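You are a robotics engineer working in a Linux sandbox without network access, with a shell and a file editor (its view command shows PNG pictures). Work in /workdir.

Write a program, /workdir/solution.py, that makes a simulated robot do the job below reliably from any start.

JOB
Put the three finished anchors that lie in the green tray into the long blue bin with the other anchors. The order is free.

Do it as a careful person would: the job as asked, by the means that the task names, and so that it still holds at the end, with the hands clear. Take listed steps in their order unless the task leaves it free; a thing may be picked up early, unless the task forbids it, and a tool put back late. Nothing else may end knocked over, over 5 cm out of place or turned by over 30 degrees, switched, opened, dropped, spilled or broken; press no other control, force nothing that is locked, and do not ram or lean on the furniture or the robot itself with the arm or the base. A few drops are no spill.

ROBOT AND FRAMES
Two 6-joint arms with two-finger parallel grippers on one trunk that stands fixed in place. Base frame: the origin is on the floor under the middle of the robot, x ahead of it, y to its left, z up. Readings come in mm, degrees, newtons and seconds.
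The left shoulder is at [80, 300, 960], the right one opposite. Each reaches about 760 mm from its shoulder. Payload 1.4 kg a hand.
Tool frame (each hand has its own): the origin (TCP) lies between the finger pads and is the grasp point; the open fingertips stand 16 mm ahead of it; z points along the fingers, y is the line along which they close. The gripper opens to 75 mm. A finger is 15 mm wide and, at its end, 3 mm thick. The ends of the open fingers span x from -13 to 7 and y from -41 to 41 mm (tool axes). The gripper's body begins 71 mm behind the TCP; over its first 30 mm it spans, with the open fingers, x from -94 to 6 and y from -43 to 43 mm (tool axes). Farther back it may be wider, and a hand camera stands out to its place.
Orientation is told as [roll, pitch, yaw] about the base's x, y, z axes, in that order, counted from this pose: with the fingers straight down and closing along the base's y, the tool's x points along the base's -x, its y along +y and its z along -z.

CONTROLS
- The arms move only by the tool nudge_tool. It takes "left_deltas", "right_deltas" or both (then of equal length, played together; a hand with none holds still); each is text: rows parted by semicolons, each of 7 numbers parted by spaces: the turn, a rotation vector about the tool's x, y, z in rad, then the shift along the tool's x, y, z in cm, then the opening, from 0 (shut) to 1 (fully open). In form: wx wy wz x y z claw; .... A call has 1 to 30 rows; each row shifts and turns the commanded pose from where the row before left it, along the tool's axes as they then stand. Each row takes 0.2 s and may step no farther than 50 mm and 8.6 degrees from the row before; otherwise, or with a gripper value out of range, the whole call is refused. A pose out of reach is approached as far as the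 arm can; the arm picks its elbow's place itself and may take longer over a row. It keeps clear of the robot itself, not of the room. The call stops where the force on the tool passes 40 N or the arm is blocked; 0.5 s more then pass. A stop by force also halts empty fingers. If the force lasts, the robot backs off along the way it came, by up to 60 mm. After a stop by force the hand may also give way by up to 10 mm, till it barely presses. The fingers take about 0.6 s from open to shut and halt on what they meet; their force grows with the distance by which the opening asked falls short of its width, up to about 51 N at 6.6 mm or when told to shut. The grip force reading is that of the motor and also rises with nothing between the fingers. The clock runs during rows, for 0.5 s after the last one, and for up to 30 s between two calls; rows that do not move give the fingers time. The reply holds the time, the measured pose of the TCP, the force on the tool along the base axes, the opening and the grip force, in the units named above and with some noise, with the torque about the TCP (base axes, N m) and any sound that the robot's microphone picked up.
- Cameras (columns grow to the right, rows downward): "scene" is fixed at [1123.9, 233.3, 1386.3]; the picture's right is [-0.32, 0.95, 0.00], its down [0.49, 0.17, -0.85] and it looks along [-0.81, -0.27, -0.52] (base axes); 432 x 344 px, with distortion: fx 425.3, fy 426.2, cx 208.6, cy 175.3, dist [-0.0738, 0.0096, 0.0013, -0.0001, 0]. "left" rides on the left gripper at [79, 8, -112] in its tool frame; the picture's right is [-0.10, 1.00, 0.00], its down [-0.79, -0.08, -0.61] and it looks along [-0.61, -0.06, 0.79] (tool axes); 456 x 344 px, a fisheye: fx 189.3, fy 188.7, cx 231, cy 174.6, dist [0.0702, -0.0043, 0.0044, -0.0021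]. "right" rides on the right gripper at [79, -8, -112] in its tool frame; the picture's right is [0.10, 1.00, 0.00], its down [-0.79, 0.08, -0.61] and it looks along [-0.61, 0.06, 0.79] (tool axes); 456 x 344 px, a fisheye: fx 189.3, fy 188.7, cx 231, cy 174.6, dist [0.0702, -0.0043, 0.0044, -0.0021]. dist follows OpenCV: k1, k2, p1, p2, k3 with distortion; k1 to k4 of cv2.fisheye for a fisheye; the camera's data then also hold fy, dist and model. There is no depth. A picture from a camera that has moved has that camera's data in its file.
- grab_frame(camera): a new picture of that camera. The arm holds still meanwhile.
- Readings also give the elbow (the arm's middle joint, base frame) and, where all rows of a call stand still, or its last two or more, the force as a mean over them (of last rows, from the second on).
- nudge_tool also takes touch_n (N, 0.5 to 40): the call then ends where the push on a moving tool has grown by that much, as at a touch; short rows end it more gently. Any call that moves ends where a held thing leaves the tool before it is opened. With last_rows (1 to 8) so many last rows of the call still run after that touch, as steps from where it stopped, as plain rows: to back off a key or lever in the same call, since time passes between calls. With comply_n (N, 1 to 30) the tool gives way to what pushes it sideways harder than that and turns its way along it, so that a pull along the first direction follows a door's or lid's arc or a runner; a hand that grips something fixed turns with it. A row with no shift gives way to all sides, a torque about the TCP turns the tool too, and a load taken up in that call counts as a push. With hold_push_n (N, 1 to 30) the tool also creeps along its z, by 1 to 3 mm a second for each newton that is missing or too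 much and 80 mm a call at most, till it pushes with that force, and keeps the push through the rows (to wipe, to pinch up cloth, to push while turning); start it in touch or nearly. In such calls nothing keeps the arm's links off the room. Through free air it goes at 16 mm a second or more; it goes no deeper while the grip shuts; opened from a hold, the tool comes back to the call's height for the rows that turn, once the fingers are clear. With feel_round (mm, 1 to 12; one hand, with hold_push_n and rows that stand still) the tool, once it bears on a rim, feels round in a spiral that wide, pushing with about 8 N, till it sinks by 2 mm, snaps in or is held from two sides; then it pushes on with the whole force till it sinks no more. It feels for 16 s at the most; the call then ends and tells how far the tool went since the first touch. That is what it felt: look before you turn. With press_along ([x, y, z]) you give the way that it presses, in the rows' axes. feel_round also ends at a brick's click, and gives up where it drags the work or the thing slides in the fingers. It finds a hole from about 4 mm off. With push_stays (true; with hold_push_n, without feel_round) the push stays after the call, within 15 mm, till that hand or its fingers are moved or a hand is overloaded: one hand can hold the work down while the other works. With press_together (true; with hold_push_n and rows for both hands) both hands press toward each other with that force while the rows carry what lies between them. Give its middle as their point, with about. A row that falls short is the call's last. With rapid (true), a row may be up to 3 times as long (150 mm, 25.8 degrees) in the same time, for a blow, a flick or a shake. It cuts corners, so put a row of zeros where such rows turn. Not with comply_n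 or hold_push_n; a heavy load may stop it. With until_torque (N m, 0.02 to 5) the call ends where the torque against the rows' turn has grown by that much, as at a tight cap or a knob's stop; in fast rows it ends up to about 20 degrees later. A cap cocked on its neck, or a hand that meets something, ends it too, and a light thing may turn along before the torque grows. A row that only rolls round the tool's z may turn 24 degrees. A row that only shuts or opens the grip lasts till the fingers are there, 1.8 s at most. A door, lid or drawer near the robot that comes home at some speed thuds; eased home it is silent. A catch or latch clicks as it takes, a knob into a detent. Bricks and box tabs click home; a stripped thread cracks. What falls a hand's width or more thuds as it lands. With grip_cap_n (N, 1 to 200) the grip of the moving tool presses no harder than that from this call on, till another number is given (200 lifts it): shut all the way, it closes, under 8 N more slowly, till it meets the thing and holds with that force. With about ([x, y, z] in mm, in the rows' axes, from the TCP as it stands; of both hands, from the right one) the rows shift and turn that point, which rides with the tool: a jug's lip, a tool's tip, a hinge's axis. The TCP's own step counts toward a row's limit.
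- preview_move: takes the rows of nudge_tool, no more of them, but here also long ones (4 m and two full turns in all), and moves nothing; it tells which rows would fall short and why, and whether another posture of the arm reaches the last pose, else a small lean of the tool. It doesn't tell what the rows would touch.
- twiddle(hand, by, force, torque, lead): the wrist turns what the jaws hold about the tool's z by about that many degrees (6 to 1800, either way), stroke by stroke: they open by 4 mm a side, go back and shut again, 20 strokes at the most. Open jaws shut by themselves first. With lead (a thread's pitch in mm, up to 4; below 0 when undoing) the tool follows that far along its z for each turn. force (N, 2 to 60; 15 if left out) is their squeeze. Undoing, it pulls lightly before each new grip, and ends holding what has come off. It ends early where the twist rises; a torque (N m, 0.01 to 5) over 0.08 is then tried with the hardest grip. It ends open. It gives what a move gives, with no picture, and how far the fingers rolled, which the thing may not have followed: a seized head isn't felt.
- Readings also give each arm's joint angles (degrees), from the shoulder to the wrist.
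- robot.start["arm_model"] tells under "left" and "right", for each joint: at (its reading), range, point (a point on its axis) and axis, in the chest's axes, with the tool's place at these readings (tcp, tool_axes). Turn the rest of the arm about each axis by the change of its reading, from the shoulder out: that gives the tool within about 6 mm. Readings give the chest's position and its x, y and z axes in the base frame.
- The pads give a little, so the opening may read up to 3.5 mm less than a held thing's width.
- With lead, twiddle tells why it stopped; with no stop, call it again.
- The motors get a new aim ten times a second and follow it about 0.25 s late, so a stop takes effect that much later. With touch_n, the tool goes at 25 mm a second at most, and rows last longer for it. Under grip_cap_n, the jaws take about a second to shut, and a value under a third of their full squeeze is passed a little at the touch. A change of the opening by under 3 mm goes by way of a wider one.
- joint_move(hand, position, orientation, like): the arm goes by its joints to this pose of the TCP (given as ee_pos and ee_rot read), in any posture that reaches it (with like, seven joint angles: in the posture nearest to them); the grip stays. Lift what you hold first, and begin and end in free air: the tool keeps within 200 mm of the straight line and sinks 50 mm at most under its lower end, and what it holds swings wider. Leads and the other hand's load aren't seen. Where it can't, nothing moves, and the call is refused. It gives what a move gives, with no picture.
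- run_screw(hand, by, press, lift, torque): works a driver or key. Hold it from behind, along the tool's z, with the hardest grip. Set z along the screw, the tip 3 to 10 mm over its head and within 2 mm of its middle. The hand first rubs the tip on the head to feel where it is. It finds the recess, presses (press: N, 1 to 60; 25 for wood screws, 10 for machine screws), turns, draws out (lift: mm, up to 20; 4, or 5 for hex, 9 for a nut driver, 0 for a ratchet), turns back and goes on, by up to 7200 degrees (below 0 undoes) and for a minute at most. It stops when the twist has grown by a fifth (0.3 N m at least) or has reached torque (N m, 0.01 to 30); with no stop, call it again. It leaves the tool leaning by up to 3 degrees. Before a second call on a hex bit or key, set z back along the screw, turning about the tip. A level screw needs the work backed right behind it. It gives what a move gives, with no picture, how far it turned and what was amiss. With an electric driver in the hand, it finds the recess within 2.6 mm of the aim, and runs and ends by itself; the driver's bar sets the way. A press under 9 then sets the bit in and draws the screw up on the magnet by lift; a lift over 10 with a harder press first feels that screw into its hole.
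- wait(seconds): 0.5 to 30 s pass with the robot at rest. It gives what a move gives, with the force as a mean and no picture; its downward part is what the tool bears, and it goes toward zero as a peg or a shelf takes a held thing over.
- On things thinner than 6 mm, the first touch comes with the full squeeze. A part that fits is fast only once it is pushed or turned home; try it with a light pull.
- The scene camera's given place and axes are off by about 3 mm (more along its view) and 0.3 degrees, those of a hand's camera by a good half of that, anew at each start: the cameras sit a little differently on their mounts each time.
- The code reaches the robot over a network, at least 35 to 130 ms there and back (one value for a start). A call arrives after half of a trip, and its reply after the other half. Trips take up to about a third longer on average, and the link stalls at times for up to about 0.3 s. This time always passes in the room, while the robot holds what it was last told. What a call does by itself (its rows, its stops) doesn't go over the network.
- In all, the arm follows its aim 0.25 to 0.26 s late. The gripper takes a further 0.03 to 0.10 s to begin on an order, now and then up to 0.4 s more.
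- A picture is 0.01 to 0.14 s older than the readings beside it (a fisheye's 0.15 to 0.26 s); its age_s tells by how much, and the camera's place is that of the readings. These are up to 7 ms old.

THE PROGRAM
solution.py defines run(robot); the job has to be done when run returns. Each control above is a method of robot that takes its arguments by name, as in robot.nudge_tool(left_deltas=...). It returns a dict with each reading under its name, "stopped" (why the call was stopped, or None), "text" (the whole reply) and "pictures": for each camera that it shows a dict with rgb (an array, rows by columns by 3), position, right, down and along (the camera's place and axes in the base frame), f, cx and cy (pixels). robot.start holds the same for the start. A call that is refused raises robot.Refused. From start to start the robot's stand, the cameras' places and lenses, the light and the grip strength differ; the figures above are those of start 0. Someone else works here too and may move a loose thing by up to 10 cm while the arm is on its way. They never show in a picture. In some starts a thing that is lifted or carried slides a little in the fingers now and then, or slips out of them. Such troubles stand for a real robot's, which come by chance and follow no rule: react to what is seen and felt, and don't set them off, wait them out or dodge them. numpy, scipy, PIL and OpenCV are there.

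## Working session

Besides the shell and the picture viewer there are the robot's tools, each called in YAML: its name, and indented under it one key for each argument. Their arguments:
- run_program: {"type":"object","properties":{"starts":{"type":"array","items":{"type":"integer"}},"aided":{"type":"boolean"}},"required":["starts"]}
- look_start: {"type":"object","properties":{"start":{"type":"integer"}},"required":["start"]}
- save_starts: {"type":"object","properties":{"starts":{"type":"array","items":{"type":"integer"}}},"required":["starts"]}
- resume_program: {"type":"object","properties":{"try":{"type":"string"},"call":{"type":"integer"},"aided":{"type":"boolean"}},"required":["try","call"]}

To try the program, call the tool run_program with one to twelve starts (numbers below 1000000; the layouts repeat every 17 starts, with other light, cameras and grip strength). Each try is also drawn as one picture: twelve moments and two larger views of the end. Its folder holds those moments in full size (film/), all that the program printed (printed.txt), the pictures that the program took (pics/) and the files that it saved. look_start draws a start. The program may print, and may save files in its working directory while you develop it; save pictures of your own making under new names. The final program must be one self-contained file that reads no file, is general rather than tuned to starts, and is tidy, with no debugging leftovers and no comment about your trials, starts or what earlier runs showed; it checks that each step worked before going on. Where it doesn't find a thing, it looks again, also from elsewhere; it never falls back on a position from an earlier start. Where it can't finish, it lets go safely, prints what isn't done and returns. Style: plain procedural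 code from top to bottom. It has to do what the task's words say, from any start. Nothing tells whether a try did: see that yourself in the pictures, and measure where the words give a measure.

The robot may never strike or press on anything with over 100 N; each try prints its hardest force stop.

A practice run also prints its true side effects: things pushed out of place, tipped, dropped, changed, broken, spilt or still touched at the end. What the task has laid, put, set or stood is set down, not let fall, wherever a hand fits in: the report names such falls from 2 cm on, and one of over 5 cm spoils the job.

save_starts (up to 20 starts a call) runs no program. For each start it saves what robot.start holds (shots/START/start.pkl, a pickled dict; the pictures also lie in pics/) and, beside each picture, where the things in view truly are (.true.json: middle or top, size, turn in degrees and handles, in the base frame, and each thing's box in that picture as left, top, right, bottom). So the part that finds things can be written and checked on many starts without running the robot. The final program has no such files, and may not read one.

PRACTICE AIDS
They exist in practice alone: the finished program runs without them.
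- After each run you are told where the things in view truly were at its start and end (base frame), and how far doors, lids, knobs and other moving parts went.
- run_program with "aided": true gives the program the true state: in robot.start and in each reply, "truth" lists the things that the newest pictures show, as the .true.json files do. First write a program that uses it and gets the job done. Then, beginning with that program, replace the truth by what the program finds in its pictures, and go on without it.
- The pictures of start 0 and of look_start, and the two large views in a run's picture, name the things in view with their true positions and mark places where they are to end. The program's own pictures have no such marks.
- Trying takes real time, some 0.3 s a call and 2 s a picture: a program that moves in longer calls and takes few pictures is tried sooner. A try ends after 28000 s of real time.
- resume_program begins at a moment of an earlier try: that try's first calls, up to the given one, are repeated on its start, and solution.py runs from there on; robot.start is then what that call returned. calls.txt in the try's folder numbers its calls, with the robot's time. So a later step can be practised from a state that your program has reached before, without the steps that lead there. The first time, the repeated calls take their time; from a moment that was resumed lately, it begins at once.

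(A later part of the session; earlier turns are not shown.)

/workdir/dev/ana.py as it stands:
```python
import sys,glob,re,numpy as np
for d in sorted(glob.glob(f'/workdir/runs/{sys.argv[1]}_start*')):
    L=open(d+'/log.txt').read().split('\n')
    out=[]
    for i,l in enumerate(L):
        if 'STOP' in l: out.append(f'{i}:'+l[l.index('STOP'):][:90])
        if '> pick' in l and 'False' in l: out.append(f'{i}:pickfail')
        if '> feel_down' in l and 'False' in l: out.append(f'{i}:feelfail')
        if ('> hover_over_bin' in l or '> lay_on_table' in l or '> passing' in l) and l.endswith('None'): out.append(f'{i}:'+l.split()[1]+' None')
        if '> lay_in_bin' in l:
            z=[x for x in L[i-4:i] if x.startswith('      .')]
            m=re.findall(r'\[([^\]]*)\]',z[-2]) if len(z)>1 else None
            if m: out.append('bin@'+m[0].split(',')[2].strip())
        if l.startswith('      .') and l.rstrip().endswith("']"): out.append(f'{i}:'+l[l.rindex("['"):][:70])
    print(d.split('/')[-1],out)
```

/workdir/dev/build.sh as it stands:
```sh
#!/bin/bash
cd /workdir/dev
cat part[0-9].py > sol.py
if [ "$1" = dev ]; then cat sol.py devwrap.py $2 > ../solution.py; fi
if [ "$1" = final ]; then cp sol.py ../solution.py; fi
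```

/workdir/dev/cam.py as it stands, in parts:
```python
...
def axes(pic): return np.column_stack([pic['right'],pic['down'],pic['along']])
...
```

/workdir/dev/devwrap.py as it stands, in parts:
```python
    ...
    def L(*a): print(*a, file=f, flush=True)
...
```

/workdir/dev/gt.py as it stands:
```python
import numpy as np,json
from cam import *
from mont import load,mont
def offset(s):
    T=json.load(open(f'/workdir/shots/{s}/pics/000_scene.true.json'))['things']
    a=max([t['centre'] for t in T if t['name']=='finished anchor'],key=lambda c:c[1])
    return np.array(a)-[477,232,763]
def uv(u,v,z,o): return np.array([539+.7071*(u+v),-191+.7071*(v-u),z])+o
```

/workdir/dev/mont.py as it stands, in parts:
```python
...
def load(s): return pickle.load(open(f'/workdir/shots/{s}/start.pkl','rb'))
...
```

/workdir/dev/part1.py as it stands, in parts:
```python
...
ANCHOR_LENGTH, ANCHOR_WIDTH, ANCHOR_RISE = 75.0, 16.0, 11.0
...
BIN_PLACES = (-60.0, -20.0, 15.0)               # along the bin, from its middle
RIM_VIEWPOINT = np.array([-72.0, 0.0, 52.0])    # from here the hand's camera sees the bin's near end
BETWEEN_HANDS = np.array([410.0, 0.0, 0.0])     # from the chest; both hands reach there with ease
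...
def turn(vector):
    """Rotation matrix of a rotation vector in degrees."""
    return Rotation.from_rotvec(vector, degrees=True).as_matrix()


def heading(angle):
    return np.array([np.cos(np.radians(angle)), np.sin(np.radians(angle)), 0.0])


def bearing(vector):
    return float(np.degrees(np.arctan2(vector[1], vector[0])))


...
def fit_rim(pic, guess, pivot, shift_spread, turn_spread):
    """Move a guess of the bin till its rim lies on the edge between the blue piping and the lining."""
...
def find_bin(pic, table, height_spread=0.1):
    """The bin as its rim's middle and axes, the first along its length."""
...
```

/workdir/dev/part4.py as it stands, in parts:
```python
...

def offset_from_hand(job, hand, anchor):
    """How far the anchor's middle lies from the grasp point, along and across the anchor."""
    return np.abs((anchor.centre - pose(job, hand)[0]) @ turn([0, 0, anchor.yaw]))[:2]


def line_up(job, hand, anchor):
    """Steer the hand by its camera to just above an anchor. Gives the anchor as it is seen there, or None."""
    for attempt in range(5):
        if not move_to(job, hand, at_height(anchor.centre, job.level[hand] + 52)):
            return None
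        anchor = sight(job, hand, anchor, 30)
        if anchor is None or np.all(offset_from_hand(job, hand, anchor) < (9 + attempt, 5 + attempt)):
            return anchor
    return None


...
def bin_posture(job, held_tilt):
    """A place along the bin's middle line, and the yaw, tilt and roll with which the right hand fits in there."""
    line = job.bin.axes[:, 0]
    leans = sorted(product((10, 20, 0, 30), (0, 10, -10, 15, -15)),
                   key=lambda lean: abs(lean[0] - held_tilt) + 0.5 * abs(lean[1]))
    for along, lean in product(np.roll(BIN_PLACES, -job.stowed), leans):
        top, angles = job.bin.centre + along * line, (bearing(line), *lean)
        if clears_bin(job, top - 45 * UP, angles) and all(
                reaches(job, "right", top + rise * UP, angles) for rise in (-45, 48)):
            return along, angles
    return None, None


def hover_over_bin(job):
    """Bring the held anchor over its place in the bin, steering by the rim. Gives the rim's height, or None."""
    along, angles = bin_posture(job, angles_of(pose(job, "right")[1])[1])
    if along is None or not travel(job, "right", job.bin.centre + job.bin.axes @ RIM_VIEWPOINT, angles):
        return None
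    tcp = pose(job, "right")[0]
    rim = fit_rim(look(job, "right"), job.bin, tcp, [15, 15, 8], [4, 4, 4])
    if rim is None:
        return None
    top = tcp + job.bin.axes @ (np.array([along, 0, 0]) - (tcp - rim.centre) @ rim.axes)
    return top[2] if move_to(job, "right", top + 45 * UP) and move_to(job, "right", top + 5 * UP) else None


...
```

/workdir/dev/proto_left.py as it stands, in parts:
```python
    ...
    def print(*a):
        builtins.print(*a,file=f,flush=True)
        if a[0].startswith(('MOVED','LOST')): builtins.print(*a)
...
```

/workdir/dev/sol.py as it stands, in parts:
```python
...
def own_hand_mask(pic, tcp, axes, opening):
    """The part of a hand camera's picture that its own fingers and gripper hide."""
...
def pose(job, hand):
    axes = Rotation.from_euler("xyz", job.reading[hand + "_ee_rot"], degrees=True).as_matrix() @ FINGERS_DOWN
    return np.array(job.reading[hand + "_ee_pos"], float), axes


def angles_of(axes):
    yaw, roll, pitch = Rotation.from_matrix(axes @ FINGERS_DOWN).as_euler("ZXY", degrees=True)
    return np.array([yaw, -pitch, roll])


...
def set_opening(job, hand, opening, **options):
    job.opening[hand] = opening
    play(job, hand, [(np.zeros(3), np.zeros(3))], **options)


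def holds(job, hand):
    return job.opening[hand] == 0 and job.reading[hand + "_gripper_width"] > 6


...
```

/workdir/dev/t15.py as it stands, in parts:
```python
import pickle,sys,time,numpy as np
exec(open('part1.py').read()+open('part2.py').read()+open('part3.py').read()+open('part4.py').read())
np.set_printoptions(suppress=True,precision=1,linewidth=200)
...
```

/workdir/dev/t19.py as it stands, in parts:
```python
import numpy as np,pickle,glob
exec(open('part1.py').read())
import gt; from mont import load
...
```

View /workdir/dev/v.png

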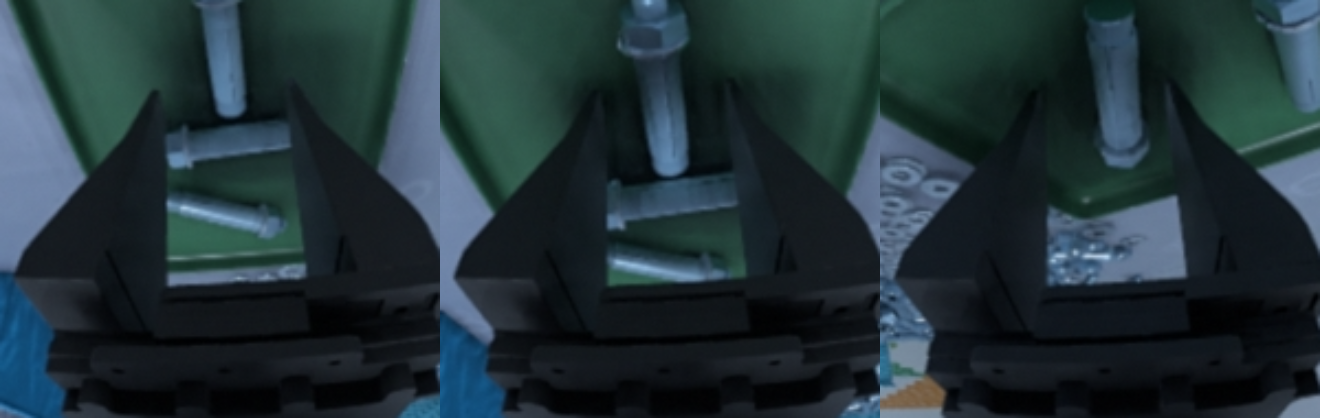

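```bash
cd /workdir/dev && python - <<'E'
s=open('part4.py').read()
old=s[s.index('def offset_from_hand'):s.index('def line_up')]
new='''def offset_from_hand(job, hand, anchor):
    """How far the anchor's middle lies from the grasp point, along and across; an unseen end may explain some."""
    along, across, _ = np.abs((anchor.centre - pose(job, hand)[0]) @ turn([0, 0, anchor.yaw]))
    return np.array([along - max(0, ANCHOR_LENGTH - anchor.length) / 2, across])


'''
s=s.replace(old,new)
s=s.replace("(bearing(line), *lean)","(bearing(line) + BIN_SKEW, *lean)")
open('part4.py','w').write(s)
s=open('part1.py').read()
s=s.replace("RIM_VIEWPOINT =","BIN_SKEW = 35.0                                 # an anchor laid aslant bridges those below it\nRIM_VIEWPOINT =",1)
open('part1.py','w').write(s)
E
./build.sh dev hook_fall.py; grep -h FALL ../runs/015_*/log.txt | sed 's/.*tcp/tcp/' | cut -c1-170
```

```text
tcp [ 468.5 -190.   822.8] held [ 465. -186.  819.   87.] rest [ 455. -199.  807.   71.] fall 12.0 heap [0, 0, 1, 1, 1, 1, 1, 1, 7, 9, 12, 16]
tcp [ 494.1 -222.4  826.3] held [ 491. -220.  821.   82.] rest [ 496. -217.  816.   70.] fall 5.0 heap [0, 0, 0, 0, 0, 0, 1, 1, 1, 1, 1, 1, 17]
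tcp [ 516.8 -244.9  828.6] held [ 515. -244.  822.   87.] rest [ 515. -243.  821.   88.] fall 1.0 heap [0, 0, 0, 0, 0, 0, 0, 0, 1, 1, 1, 8, 20]
tcp [ 537.2 -187.1  838.8] held [ 534. -185.  829.   82.] rest [ 563. -185.  790.   89.] fall 39.0 heap [0, 0, 0, 0, 0, 0, 0, 1, 1, 1, 2, 23]
tcp [ 569.4 -213.2  826.6] held [ 568. -211.  816.   87.] rest [ 567. -211.  810.   88.] fall 6.0 heap [0, 0, 0, 0, 0, 0, 1, 1, 1, 1, 3, 26, 31]
tcp [ 591.  -240.9  832.5] held [ 589. -238.  822.   93.] rest [ 587. -241.  819.   93.] fall 3.0 heap [0, 0, 0, 0, 0, 1, 1, 1, 1, 3, 5, 21, 32]
tcp [ 499.4 -148.9  833.8] held [ 500. -149.  826.   81.] rest [ 479. -176.  796.  119.] fall 30.0 heap [0, 0, 0, 1, 1, 1, 1, 2, 2, 2, 2, 29]
tcp [ 526.1 -178.   830. ] held [ 524. -176.  822.   85.] rest [ 533. -173.  810.  120.] fall 12.0 heap [0, 0, 0, 0, 0, 0, 0, 0, 1, 1, 1, 30]
tcp [ 552.5 -203.5  831.3] held [ 550. -201.  823.   88.] rest [ 547. -204.  819.   86.] fall 4.0 heap [0, 0, 0, 0, 1, 1, 1, 1, 1, 1, 1, 3, 22]
tcp [ 537.7 -186.5  827.7] held [ 541. -187.  822.   75.] rest [ 544. -183.  817.   74.] fall 5.0 heap [0, 0, 0, 1, 1, 1, 1, 2, 4, 4, 5, 22]
tcp [ 564.2 -212.7  825.3] held [ 569. -215.  818.  106.] rest [ 557. -218.  807.   95.] fall 11.0 heap [0, 0, 0, 0, 1, 1, 1, 1, 1, 2, 12, 21, 31]
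tcp [ 585.5 -239.4  829.8] held [ 589. -240.  823.   91.] rest [ 592. -234.  812.  101.] fall 11.0 heap [0, 0, 0, 0, 1, 1, 1, 1, 1, 2, 2, 4, 22]
tcp [ 499.8 -155.3  828.8] held [ 503. -154.  825.   77.] rest [ 492. -168.  812.  119.] fall 13.0 heap [0, 0, 0, 0, 1, 1, 1, 1, 1, 2, 3, 3]
tcp [ 530.8 -180.1  820. ] held [ 534. -180.  820.  113.] rest [ 531. -180.  809.  122.] fall 11.0 heap [0, 0, 0, 1, 1, 1, 1, 1, 1, 2, 8, 13, 31]
tcp [ 550.8 -209.   823.6] held [ 556. -210.  821.   94.] rest [ 554. -214.  810.  115.] fall 11.0 heap [0, 0, 0, 0, 0, 0, 0, 0, 1, 1, 1, 2, 22]
tcp [ 534.2 -190.4  835.4] held [ 536. -190.  828.   88.] rest [ 515. -213.  796.  120.] fall 32.0 heap [0, 0, 0, 0, 0, 0, 1, 1, 1, 1, 2, 29]
tcp [ 560.2 -217.6  831. ] held [ 564. -219.  823.   86.] rest [ 574. -211.  811.   95.] fall 12.0 heap [0, 0, 0, 0, 0, 0, 0, 0, 0, 1, 17, 31]
tcp [ 588.7 -244.9  831.4] held [ 590. -244.  824.   97.] rest [ 590. -244.  821.   92.] fall 3.0 heap [0, 0, 0, 0, 0, 0, 1, 1, 1, 1, 2, 3, 21]
```

run_program:
  starts: [234,255,205,100]
  aided: true

```text
start 234: the program ran to its end; ended at 357 s after 317 calls; force stops 0; side effects: finished anchor was let fall 3 cm into its place; picture: runs/022_start234/film.png
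truly, at the start (base frame, mm): finished anchor middle [513.0, 197.0, 763.0], turned -134.0 degrees; blue fabric bin top [574.0, -226.0, 754.0], turned -135.0 degrees; finished anchor middle [552.0, 156.0, 763.0], turned 45.0 degrees; finished anchor middle [590.0, 108.0, 763.0], turned 98.0 degrees; finished anchor middle [515.0, -228.0, 791.0], turned 95.0 degrees; finished anchor middle [529.0, -201.0, 798.0], turned 166.0 degrees; finished anchor middle [553.0, -245.0, 793.0], turned 6.0 degrees; finished anchor middle [563.0, -228.0, 806.0], turned -134.0 degrees; finished anchor middle [500.0, -157.0, 784.0], turned 60.0 degrees; finished anchor middle [563.0, -236.0, 784.0], turned -164.0 degrees; finished anchor middle [549.0, -179.0, 806.0], turned 52.0 degrees; blue fabric bin middle [574.0, -226.0, 806.0], turned -135.0 degrees; finished anchor middle [589.0, -299.0, 798.0], turned -146.0 degrees; finished anchor middle [525.0, -141.0, 805.0], turned 72.0 degrees; finished anchor middle [599.0, -269.0, 809.0], turned 52.0 degrees; finished anchor middle [563.0, -185.0, 790.0], turned 54.0 degrees
truly, at the end (base frame, mm): finished anchor middle [519.0, -182.0, 803.0], turned -17.0 degrees; blue fabric bin top [574.0, -226.0, 754.0], turned -135.0 degrees; finished anchor middle [567.0, -211.0, 813.0], turned -57.0 degrees; finished anchor middle [526.0, -198.0, 806.0], turned 108.0 degrees; finished anchor middle [484.0, -173.0, 789.0], turned 2.0 degrees; finished anchor middle [552.0, -243.0, 794.0], turned -3.0 degrees; finished anchor middle [589.0, -300.0, 797.0], turned -145.0 degrees; finished anchor middle [532.0, -200.0, 791.0], turned 164.0 degrees; finished anchor middle [562.0, -227.0, 805.0], turned -138.0 degrees; finished anchor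 middle [563.0, -235.0, 783.0], turned -168.0 degrees; finished anchor middle [598.0, -270.0, 808.0], turned 54.0 degrees; finished anchor middle [613.0, -301.0, 789.0], turned -1.0 degrees; finished anchor middle [499.0, -157.0, 783.0], turned 55.0 degrees; blue fabric bin middle [574.0, -226.0, 806.0], turned -135.0 degrees; finished anchor middle [600.0, -267.0, 788.0], turned -135.0 degrees; finished anchor middle [488.0, -138.0, 776.0], turned -47.0 degrees
Done: 3 anchors set down in the bin, 0 slipped into it.

start 255: the program ran to its end; ended at 350 s after 327 calls; force stops 0; side effects: none; picture: runs/022_start255/film.png
truly, at the start (base frame, mm): finished anchor middle [477.0, 232.0, 763.0], turned -134.0 degrees; finished anchor middle [517.0, 191.0, 763.0], turned 45.0 degrees; finished anchor middle [554.0, 143.0, 763.0], turned 98.0 degrees; finished anchor middle [479.0, -193.0, 791.0], turned 95.0 degrees; finished anchor middle [477.0, -195.0, 773.0], turned -120.0 degrees; finished anchor middle [518.0, -210.0, 793.0], turned 6.0 degrees; finished anchor middle [433.0, -151.0, 781.0], turned 136.0 degrees; finished anchor middle [553.0, -263.0, 798.0], turned -146.0 degrees; finished anchor middle [494.0, -166.0, 798.0], turned 166.0 degrees; finished anchor middle [528.0, -192.0, 806.0], turned -134.0 degrees; finished anchor middle [516.0, -210.0, 763.0], turned -122.0 degrees; finished anchor middle [452.0, -138.0, 791.0], turned 1.0 degrees; finished anchor middle [514.0, -197.0, 774.0], turned -51.0 degrees; finished anchor middle [528.0, -200.0, 784.0], turned -164.0 degrees; finished anchor middle [549.0, -257.0, 763.0], turned -123.0 degrees; finished anchor middle [563.0, -234.0, 809.0], turned 52.0 degrees
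truly, at the end (base frame, mm): finished anchor middle [468.0, -136.0, 795.0], turned -9.0 degrees; finished anchor middle [551.0, -201.0, 814.0], turned -52.0 degrees; finished anchor middle [532.0, -173.0, 809.0], turned 84.0 degrees; finished anchor middle [479.0, -193.0, 790.0], turned 103.0 degrees; finished anchor middle [553.0, -264.0, 797.0], turned -145.0 degrees; finished anchor middle [477.0, -195.0, 773.0], turned -120.0 degrees; finished anchor middle [516.0, -208.0, 793.0], turned 2.0 degrees; finished anchor middle [433.0, -151.0, 781.0], turned 134.0 degrees; finished anchor middle [549.0, -257.0, 763.0], turned -123.0 degrees; finished anchor middle [577.0, -265.0, 789.0], turned -1.0 degrees; finished anchor middle [494.0, -166.0, 797.0], turned 166.0 degrees; finished anchor middle [563.0, -234.0, 808.0], turned 52.0 degrees; finished anchor middle [526.0, -190.0, 805.0], turned -140.0 degrees; finished anchor middle [451.0, -138.0, 790.0], turned 1.0 degrees; finished anchor middle [527.0, -200.0, 783.0], turned -163.0 degrees; finished anchor middle [564.0, -231.0, 788.0], turned -134.0 degrees
Done: 3 anchors set down in the bin, 0 slipped into it.

start 205: the program ran to its end; ended at 320 s after 330 calls; force stops 0; side effects: none; picture: runs/022_start205/film.png
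truly, at the start (base frame, mm): finished anchor middle [442.0, 197.0, 763.0], turned -134.0 degrees; finished anchor middle [481.0, 156.0, 763.0], turned 45.0 degrees; finished anchor middle [519.0, 108.0, 763.0], turned 98.0 degrees; finished anchor middle [444.0, -228.0, 791.0], turned 95.0 degrees; finished anchor middle [482.0, -245.0, 793.0], turned 6.0 degrees; finished anchor middle [441.0, -230.0, 773.0], turned -120.0 degrees; finished anchor middle [493.0, -228.0, 806.0], turned -134.0 degrees; finished anchor middle [458.0, -201.0, 798.0], turned 166.0 degrees; finished anchor middle [398.0, -186.0, 781.0], turned 136.0 degrees; finished anchor middle [518.0, -299.0, 798.0], turned -146.0 degrees; finished anchor middle [492.0, -236.0, 784.0], turned -164.0 degrees; finished anchor middle [417.0, -174.0, 791.0], turned 1.0 degrees; finished anchor middle [528.0, -269.0, 809.0], turned 52.0 degrees; blue fabric bin middle [503.0, -226.0, 806.0], turned -135.0 degrees; finished anchor middle [478.0, -179.0, 806.0], turned 52.0 degrees; finished anchor middle [528.0, -266.0, 788.0], turned -133.0 degrees
truly, at the end (base frame, mm): finished anchor middle [450.0, -183.0, 804.0], turned -47.0 degrees; finished anchor middle [513.0, -240.0, 813.0], turned -17.0 degrees; finished anchor middle [498.0, -207.0, 809.0], turned 67.0 degrees; finished anchor middle [444.0, -229.0, 790.0], turned 98.0 degrees; finished anchor middle [517.0, -301.0, 797.0], turned -142.0 degrees; finished anchor middle [442.0, -230.0, 773.0], turned -119.0 degrees; finished anchor middle [480.0, -244.0, 793.0], turned 0.0 degrees; finished anchor middle [398.0, -186.0, 781.0], turned 134.0 degrees; finished anchor middle [522.0, -274.0, 798.0], turned 52.0 degrees; finished anchor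 middle [489.0, -229.0, 804.0], turned -153.0 degrees; finished anchor middle [542.0, -301.0, 789.0], turned -1.0 degrees; finished anchor middle [460.0, -199.0, 790.0], turned 166.0 degrees; finished anchor middle [413.0, -174.0, 789.0], turned 4.0 degrees; finished anchor middle [529.0, -267.0, 788.0], turned -138.0 degrees; blue fabric bin middle [504.0, -226.0, 806.0], turned -135.0 degrees; finished anchor middle [535.0, -250.0, 791.0], turned 93.0 degrees
Done: 3 anchors set down in the bin, 0 slipped into it.

start 100: the program ran to its end; ended at 356 s after 328 calls; force stops 0; side effects: none; picture: runs/022_start100/film.png
truly, at the start (base frame, mm): finished anchor middle [513.0, 197.0, 763.0], turned -134.0 degrees; blue fabric bin top [574.0, -226.0, 754.0], turned -135.0 degrees; finished anchor middle [552.0, 156.0, 763.0], turned 45.0 degrees; finished anchor middle [590.0, 108.0, 763.0], turned 98.0 degrees; finished anchor middle [515.0, -228.0, 791.0], turned 95.0 degrees; finished anchor middle [469.0, -186.0, 781.0], turned 136.0 degrees; finished anchor middle [512.0, -230.0, 773.0], turned -120.0 degrees; finished anchor middle [487.0, -174.0, 791.0], turned 1.0 degrees; finished anchor middle [529.0, -201.0, 798.0], turned 166.0 degrees; finished anchor middle [553.0, -245.0, 793.0], turned 6.0 degrees; finished anchor middle [490.0, -184.0, 763.0], turned -131.0 degrees; finished anchor middle [563.0, -228.0, 806.0], turned -134.0 degrees; finished anchor middle [551.0, -246.0, 763.0], turned -122.0 degrees; finished anchor middle [549.0, -232.0, 774.0], turned -51.0 degrees; finished anchor middle [500.0, -157.0, 784.0], turned 60.0 degrees; finished anchor middle [563.0, -236.0, 784.0], turned -164.0 degrees
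truly, at the end (base frame, mm): finished anchor middle [514.0, -212.0, 796.0], turned -87.0 degrees; blue fabric bin top [574.0, -226.0, 754.0], turned -135.0 degrees; finished anchor middle [523.0, -187.0, 808.0], turned -125.0 degrees; finished anchor middle [569.0, -214.0, 811.0], turned 114.0 degrees; finished anchor middle [514.0, -229.0, 791.0], turned 117.0 degrees; finished anchor middle [468.0, -186.0, 781.0], turned 132.0 degrees; finished anchor middle [512.0, -230.0, 773.0], turned -120.0 degrees; finished anchor middle [485.0, -174.0, 789.0], turned 1.0 degrees; finished anchor middle [552.0, -244.0, 793.0], turned 3.0 degrees; finished anchor middle [588.0, -300.0, 797.0], turned -145.0 degrees; finished anchor middle [532.0, -200.0, 792.0], turned 163.0 degrees; finished anchor middle [561.0, -227.0, 805.0], turned -137.0 degrees; finished anchor middle [490.0, -184.0, 763.0], turned -131.0 degrees; finished anchor middle [552.0, -246.0, 763.0], turned -121.0 degrees; finished anchor middle [549.0, -232.0, 774.0], turned -53.0 degrees; finished anchor middle [585.0, -293.0, 763.0], turned -123.0 degrees
Done: 3 anchors set down in the bin, 0 slipped into it.
```

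```bash
cd /workdir/dev && grep -h FALL ../runs/022_*/log.txt | sed 's/.*tcp/tcp/;s/heap.*//' | cut -c1-170; python ana.py 022; python - <<'E'
import pickle,numpy as np,cv2,glob
from scipy.spatial.transform import Rotation
D=pickle.load(open('../runs/022_start255/D.pkl','rb'))
ts=[t for t in D[1][2] if t['name']=='finished anchor']; print(ts[3])
k=[i for i,d in enumerate(D) if d[0]=='right' and d[3]['right_ee_pos'][2]>890][0]
cv2.imwrite('v.png',np.hstack([cv2.resize(D[1][1]['rgb'][190:344,130:250,::-1],None,fx=5,fy=5,interpolation=cv2.INTER_CUBIC),cv2.resize(D[k][1]['rgb'][:,100:360,::-1],(582,770))]))
E
```

```text
tcp [ 527.5 -184.1  834. ] held [ 521. -183.  825.   88.] rest [ 515. -213.  796.  121.] fall 29.0 
tcp [ 561.1 -212.3  828.7] held [ 559. -212.  822.   88.] rest [ 566. -212.  812.  126.] fall 10.0 
tcp [ 531.5 -182.   827.5] held [ 527. -180.  819.   87.] rest [ 523. -187.  808.  116.] fall 11.0 
tcp [ 463.9 -179.8  821.9] held [ 455. -177.  814.   93.] rest [ 451. -186.  804.  134.] fall 10.0 
tcp [ 491.7 -213.2  826.7] held [ 489. -212.  820.   90.] rest [ 498. -209.  809.  122.] fall 11.0 
tcp [ 518.2 -237.8  818.2] held [ 517. -237.  815.   70.] rest [ 513. -240.  813.   72.] fall 2.0 
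tcp [ 529.2 -180.8  836.3] held [ 527. -181.  825.   87.] rest [ 521. -189.  804.  144.] fall 21.0 
tcp [ 560.  -212.4  830.2] held [ 559. -212.  820.   89.] rest [ 566. -211.  813.   68.] fall 7.0 
tcp [ 528.1 -186.3  852.7] held [ 528. -187.  842.   87.] rest [ 519. -182.  803.  141.] fall 39.0 
tcp [ 491.  -148.7  838.3] held [ 495. -150.  828.   87.] rest [ 468. -136.  795.  113.] fall 33.0 
tcp [ 521.1 -176.9  829.1] held [ 526. -178.  821.   93.] rest [ 531. -176.  811.  126.] fall 10.0 
tcp [ 546.1 -200.7  830.5] held [ 550. -201.  821.   85.] rest [ 551. -201.  814.   70.] fall 7.0 
022_start100 ['bin@897.9', 'bin@898.0', 'bin@899.4']
022_start205 ['bin@898.9', 'bin@898.4', 'bin@898.1']
022_start234 ['bin@836.1', 'bin@830.5', 'bin@902.0']
022_start255 ['bin@902.2', 'bin@903.4', 'bin@899.4']
{'name': 'finished anchor', 'centre': [479.0, -193.0, 791.0], 'size': [21.0, 21.0, 75.0], 'yaw': 95.0, 'tilt': 76, 'foot_top_z': [769.0, 813.0]}
```

View /workdir/dev/v.png

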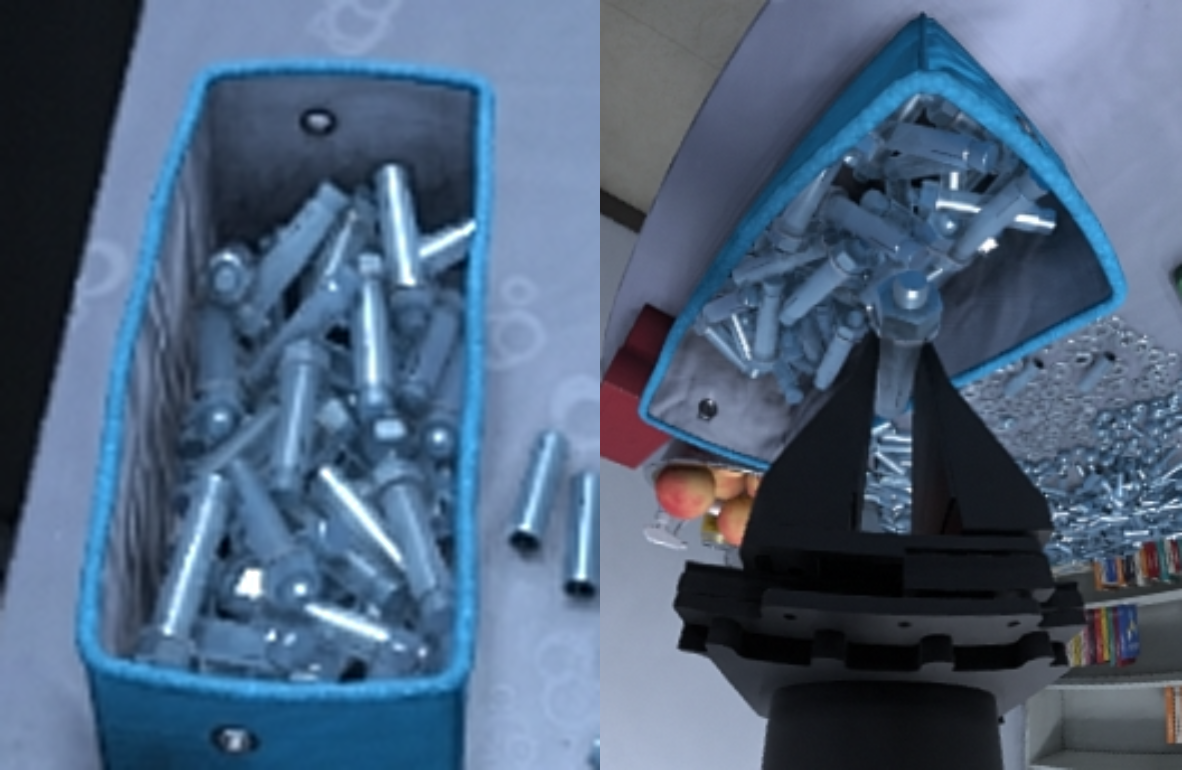

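```bash
cd /workdir/dev && python - <<'E'
s=open('part4.py').read()
s=s.replace("(bearing(line) + BIN_SKEW, *lean)","(bearing(line), *lean)")
open('part4.py','w').write(s)
s=open('part1.py').read()
s=s.replace("BIN_SKEW = 35.0                                 # an anchor laid aslant bridges those below it\n","")
open('part1.py','w').write(s)
E
cat > t20.py <<'E'
import pickle,sys,glob,time,numpy as np
exec(''.join(open(f'part{i}.py').read() for i in (1,2,3,4)))
import gt
np.set_printoptions(suppress=True,precision=0,linewidth=200)
rng=np.random.default_rng(0); res=[]; glob_=[]
for d in sorted(glob.glob('../runs/017_*')+glob.glob('../runs/021_*')):
    s=int(d.split('start')[1]); o=np.array([(0,0,0),(-35,-35,0),(35,-35,0)][s%17%3],float)
    D=pickle.load(open(d+'/D.pkl','rb'))
    ks=[i for i,x in enumerate(D) if x[0]=='right' and x[3]['right_ee_pos'][2]>890 and x[3]['right_gripper_width']<20]
    for k in ks[:2]:
        c,p,T,r=D[k]; job=SimpleNamespace(reading=r); p=dict(p); p['hidden']=own_hand_mask(p,*pose(job,c),r[c+'_gripper_width']); tcp=pose(job,c)[0]
        true=SimpleNamespace(centre=np.array([539,-191,859.])+o,axes=turn([0,0,-45])); ref=fit_rim(p,true,tcp,[15,15,8],[4,4,4])
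        g=find_bin(p,750,8); glob_.append(99 if g is None else np.linalg.norm((g.centre-ref.centre)[:2]))
        for _ in range(8):
            m=rng.uniform(20,100); sh=m*heading(rng.uniform(0,360))
            b=fit_rim(p,SimpleNamespace(centre=true.centre+sh,axes=true.axes),tcp,[15,15,8],[4,4,4])
            res.append((m,*((sh@true.axes)[:2]),-1,0,0) if b is None else (m,*((sh@true.axes)[:2]),1,*(((tcp-b.centre)@b.axes-(tcp-ref.centre)@ref.axes)[:2])))
R=np.array(res); ok=(R[:,3]>0)&(np.abs(R[:,4:]).max(1)<10); bad=(R[:,3]>0)&~ok
print(len(R),'ok',ok.sum(),'none',(R[:,3]<0).sum(),'bad',bad.sum()); print(R[bad][:30]); print(np.sort(glob_))
E
OMP_NUM_THREADS=1 python t20.py
```

```text
Traceback (most recent call last):
  File "/workdir/dev/t20.py", line 13, in <module>
    g=find_bin(p,750,8); glob_.append(99 if g is None else np.linalg.norm((g.centre-ref.centre)[:2]))
                                                                                    ^^^^^^^^^^
AttributeError: 'NoneType' object has no attribute 'centre'
```

```bash
cd /workdir/dev && sed -i "s|s=int(d.split('start')\[1\]); o=.*|pass|; s|true=SimpleNamespace(centre=np.array(\[539,-191,859.\])+o,axes=turn(\[0,0,-45\]))|true=find_bin(D[0][1],750)|" t20.py && OMP_NUM_THREADS=1 python t20.py
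```

```text
320 ok 111 none 208 bad 1
[[ 79.  69. -38.   1. -60.   6.]]
[0. 0. 0. 0. 0. 0. 0. 0. 0. 0. 0. 0. 0. 0. 0. 0. 0. 0. 0. 0. 0. 0. 0. 1. 1. 1. 1. 1. 1. 1. 1. 1. 1. 1. 1. 1. 1. 1. 1. 1.]
```

```bash
cd /workdir/dev && python - <<'E'
s=open('part4.py').read()
old=s[s.index('    tcp = pose(job, "right")[0]\n    rim = fit_rim'):s.index('    top = tcp + job.bin.axes')]
new='''    tcp, pic = pose(job, "right")[0], look(job, "right")
    found = find_bin(pic, job.table, height_spread=8) or job.bin
    moved = np.linalg.norm(found.centre - job.bin.centre) > 40 or found.axes[:, 0] @ job.bin.axes[:, 0] < 0.975
    rim = fit_rim(pic, found, tcp, [15, 15, 8], [4, 4, 4])
    if moved or rim is None:
        job.bin = found
        return None
'''
s=s.replace(old,new)
open('part4.py','w').write(s)
E
cat > hook_blind.py <<'E'

def HOOK(G, L):
    lk = G['look']
    def look(job, camera):
        p = lk(job, camera)
        if camera == 'scene': p['rgb'] = np.full_like(p['rgb'], 20)
        return p
    G['look'] = look
E
./build.sh dev hook_blind.py
```

```text
(no output)
```

run_program:
  starts: [112,113,114]

```text
start 112: the program ran to its end; ended at 392 s after 350 calls; force stops 0; side effects: none; picture: runs/023_start112/film.png
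truly, at the start (base frame, mm): finished anchor middle [442.0, 197.0, 763.0], turned -134.0 degrees; finished anchor middle [481.0, 156.0, 763.0], turned 45.0 degrees; finished anchor middle [519.0, 108.0, 763.0], turned 98.0 degrees; finished anchor middle [444.0, -228.0, 791.0], turned 95.0 degrees; finished anchor middle [482.0, -245.0, 793.0], turned 6.0 degrees; finished anchor middle [441.0, -230.0, 773.0], turned -120.0 degrees; finished anchor middle [493.0, -228.0, 806.0], turned -134.0 degrees; finished anchor middle [458.0, -201.0, 798.0], turned 166.0 degrees; finished anchor middle [398.0, -186.0, 781.0], turned 136.0 degrees; finished anchor middle [518.0, -299.0, 798.0], turned -146.0 degrees; finished anchor middle [492.0, -236.0, 784.0], turned -164.0 degrees; finished anchor middle [417.0, -174.0, 791.0], turned 1.0 degrees; finished anchor middle [528.0, -269.0, 809.0], turned 52.0 degrees; blue fabric bin middle [503.0, -226.0, 806.0], turned -135.0 degrees; finished anchor middle [478.0, -179.0, 806.0], turned 52.0 degrees; finished anchor middle [528.0, -266.0, 788.0], turned -133.0 degrees
truly, at the end (base frame, mm): finished anchor middle [450.0, -190.0, 803.0], turned -14.0 degrees; finished anchor middle [510.0, -240.0, 819.0], turned -7.0 degrees; finished anchor middle [498.0, -210.0, 809.0], turned -142.0 degrees; finished anchor middle [443.0, -230.0, 791.0], turned 124.0 degrees; finished anchor middle [518.0, -300.0, 797.0], turned -146.0 degrees; finished anchor middle [441.0, -230.0, 773.0], turned -120.0 degrees; finished anchor middle [482.0, -243.0, 792.0], turned 3.0 degrees; finished anchor middle [398.0, -186.0, 781.0], turned 134.0 degrees; finished anchor middle [489.0, -225.0, 804.0], turned -138.0 degrees; finished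 anchor middle [528.0, -270.0, 808.0], turned 53.0 degrees; finished anchor middle [514.0, -293.0, 763.0], turned -123.0 degrees; finished anchor middle [542.0, -301.0, 789.0], turned -1.0 degrees; finished anchor middle [461.0, -199.0, 790.0], turned 179.0 degrees; finished anchor middle [415.0, -174.0, 790.0], turned 1.0 degrees; finished anchor middle [492.0, -235.0, 783.0], turned -168.0 degrees; finished anchor middle [529.0, -267.0, 788.0], turned -134.0 degrees
Done: 3 anchors set down in the bin, 0 slipped into it.

start 113: the program ran to its end; ended at 424 s after 351 calls; force stops 0; side effects: none; picture: runs/023_start113/film.png
truly, at the start (base frame, mm): finished anchor middle [513.0, 197.0, 763.0], turned -134.0 degrees; blue fabric bin top [574.0, -226.0, 754.0], turned -135.0 degrees; finished anchor middle [552.0, 156.0, 763.0], turned 45.0 degrees; finished anchor middle [590.0, 108.0, 763.0], turned 98.0 degrees; finished anchor middle [515.0, -228.0, 791.0], turned 95.0 degrees; finished anchor middle [469.0, -186.0, 781.0], turned 136.0 degrees; finished anchor middle [512.0, -230.0, 773.0], turned -120.0 degrees; finished anchor middle [487.0, -174.0, 791.0], turned 1.0 degrees; finished anchor middle [529.0, -201.0, 798.0], turned 166.0 degrees; finished anchor middle [553.0, -245.0, 793.0], turned 6.0 degrees; finished anchor middle [490.0, -184.0, 763.0], turned -131.0 degrees; finished anchor middle [563.0, -228.0, 806.0], turned -134.0 degrees; finished anchor middle [500.0, -157.0, 784.0], turned 60.0 degrees; finished anchor middle [563.0, -236.0, 784.0], turned -164.0 degrees; finished anchor middle [549.0, -179.0, 806.0], turned 52.0 degrees; finished anchor middle [489.0, -139.0, 777.0], turned -48.0 degrees
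truly, at the end (base frame, mm): finished anchor middle [515.0, -213.0, 796.0], turned 3.0 degrees; finished anchor middle [570.0, -211.0, 808.0], turned -86.0 degrees; finished anchor middle [584.0, -243.0, 817.0], turned 45.0 degrees; finished anchor middle [515.0, -229.0, 790.0], turned 102.0 degrees; finished anchor middle [468.0, -186.0, 781.0], turned 137.0 degrees; finished anchor middle [512.0, -230.0, 773.0], turned -120.0 degrees; finished anchor middle [485.0, -174.0, 789.0], turned 1.0 degrees; finished anchor middle [552.0, -245.0, 793.0], turned 5.0 degrees; finished anchor middle [554.0, -232.0, 806.0], turned -131.0 degrees; finished anchor middle [588.0, -300.0, 798.0], turned -144.0 degrees; finished anchor middle [530.0, -201.0, 797.0], turned 168.0 degrees; finished anchor middle [585.0, -293.0, 763.0], turned -123.0 degrees; finished anchor middle [599.0, -270.0, 807.0], turned 47.0 degrees; finished anchor middle [613.0, -301.0, 789.0], turned -2.0 degrees; finished anchor middle [500.0, -157.0, 784.0], turned 60.0 degrees; blue fabric bin middle [574.0, -226.0, 806.0], turned -135.0 degrees
Done: 3 anchors set down in the bin, 0 slipped into it.

start 114: the program ran to its end; ended at 373 s after 351 calls; force stops 0; side effects: none; picture: runs/023_start114/film.png
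truly, at the start (base frame, mm): finished anchor middle [442.0, 197.0, 763.0], turned -134.0 degrees; finished anchor middle [481.0, 156.0, 763.0], turned 45.0 degrees; finished anchor middle [519.0, 108.0, 763.0], turned 98.0 degrees; finished anchor middle [444.0, -228.0, 791.0], turned 95.0 degrees; finished anchor middle [482.0, -245.0, 793.0], turned 6.0 degrees; finished anchor middle [441.0, -230.0, 773.0], turned -120.0 degrees; finished anchor middle [493.0, -228.0, 806.0], turned -134.0 degrees; finished anchor middle [458.0, -201.0, 798.0], turned 166.0 degrees; finished anchor middle [398.0, -186.0, 781.0], turned 136.0 degrees; finished anchor middle [518.0, -299.0, 798.0], turned -146.0 degrees; finished anchor middle [492.0, -236.0, 784.0], turned -164.0 degrees; finished anchor middle [417.0, -174.0, 791.0], turned 1.0 degrees; finished anchor middle [528.0, -269.0, 809.0], turned 52.0 degrees; blue fabric bin middle [503.0, -226.0, 806.0], turned -135.0 degrees; finished anchor middle [478.0, -179.0, 806.0], turned 52.0 degrees; finished anchor middle [528.0, -266.0, 788.0], turned -133.0 degrees
truly, at the end (base frame, mm): finished anchor middle [451.0, -205.0, 799.0], turned 73.0 degrees; finished anchor middle [497.0, -207.0, 808.0], turned 59.0 degrees; finished anchor middle [514.0, -240.0, 814.0], turned 27.0 degrees; finished anchor middle [442.0, -229.0, 791.0], turned 142.0 degrees; finished anchor middle [518.0, -299.0, 797.0], turned -146.0 degrees; finished anchor middle [479.0, -235.0, 805.0], turned 63.0 degrees; finished anchor middle [481.0, -244.0, 792.0], turned 6.0 degrees; finished anchor middle [396.0, -185.0, 782.0], turned 176.0 degrees; finished anchor middle [528.0, -270.0, 808.0], turned 54.0 degrees; finished anchor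 middle [542.0, -301.0, 789.0], turned -2.0 degrees; finished anchor middle [461.0, -198.0, 790.0], turned 174.0 degrees; finished anchor middle [410.0, -176.0, 783.0], turned -2.0 degrees; finished anchor middle [529.0, -266.0, 788.0], turned -134.0 degrees; blue fabric bin middle [504.0, -226.0, 806.0], turned -135.0 degrees; finished anchor middle [420.0, -184.0, 763.0], turned -132.0 degrees; finished anchor middle [535.0, -250.0, 792.0], turned 93.0 degrees
Done: 3 anchors set down in the bin, 0 slipped into it.
```

```bash
cd /workdir/dev && cat > hook_mix.py <<'E'

def HOOK(G, L):
    sb, hv, pk = G['shift_by'], G['hover_over_bin'], G['pick']; st = {'plan': None, 'phase': None, 'h': 0, 'p': 0}
    PLANS = [[('lay_on_table', 'left', 0.6), ('lay_in_bin', 'right', 0.15)],
             [('lay_in_bin', 'right', 0.3), ('lay_on_table', 'left', 0.3)],
             [('lay_in_bin', 'right', 0.45), ('lay_on_table', 'left', 0.1)]]
    def phase(name):
        g = G[name]
        def w(*a, **k):
            st['phase'] = name
            try: return g(*a, **k)
            finally: st['phase'] = None
        G[name] = w
    phase('lay_on_table'); phase('lay_in_bin')
    def shift_by(job, hand, shift, angles=None):
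        if st['plan'] is None:
            st['n'] = int(job.robot.start['pictures']['scene']['rgb'].sum()); st['plan'] = list(PLANS[st['n'] % 3]); L('PLAN', st['plan'])
        if st['plan'] and st['plan'][0][:2] == (st['phase'], hand) and holds(job, hand) and np.linalg.norm(shift[:2]) > 70:
            f = st['plan'].pop(0)[2]; a0 = angles_of(pose(job, hand)[1])
            sb(job, hand, shift * f, None if angles is None else a0 + f * (np.array(angles) - a0))
            set_opening(job, hand, 30); set_opening(job, hand, 0); L('DROP', hand, f, pose(job, hand)[0])
            return False
        return sb(job, hand, shift, angles)
    def hover_over_bin(job):
        st['h'] += 1
        if st['h'] == 3:
            job.bin = SimpleNamespace(centre=job.bin.centre + 85 * heading(100 + st['n'] % 160), axes=job.bin.axes); L('FALSE BIN', job.bin.centre)
        return hv(job)
    def pick(job, hand, anchor):
        st['p'] += 1
        if st['p'] in (1, 6):
            anchor = SimpleNamespace(centre=anchor.centre + 75 * heading(st['n'] % 360), yaw=anchor.yaw, score=1, length=80); L('FALSE ANCHOR', anchor.centre)
        return pk(job, hand, anchor)
    G['shift_by'], G['hover_over_bin'], G['pick'] = shift_by, hover_over_bin, pick
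E
./build.sh dev hook_mix.py
```

```text
(no output)
```

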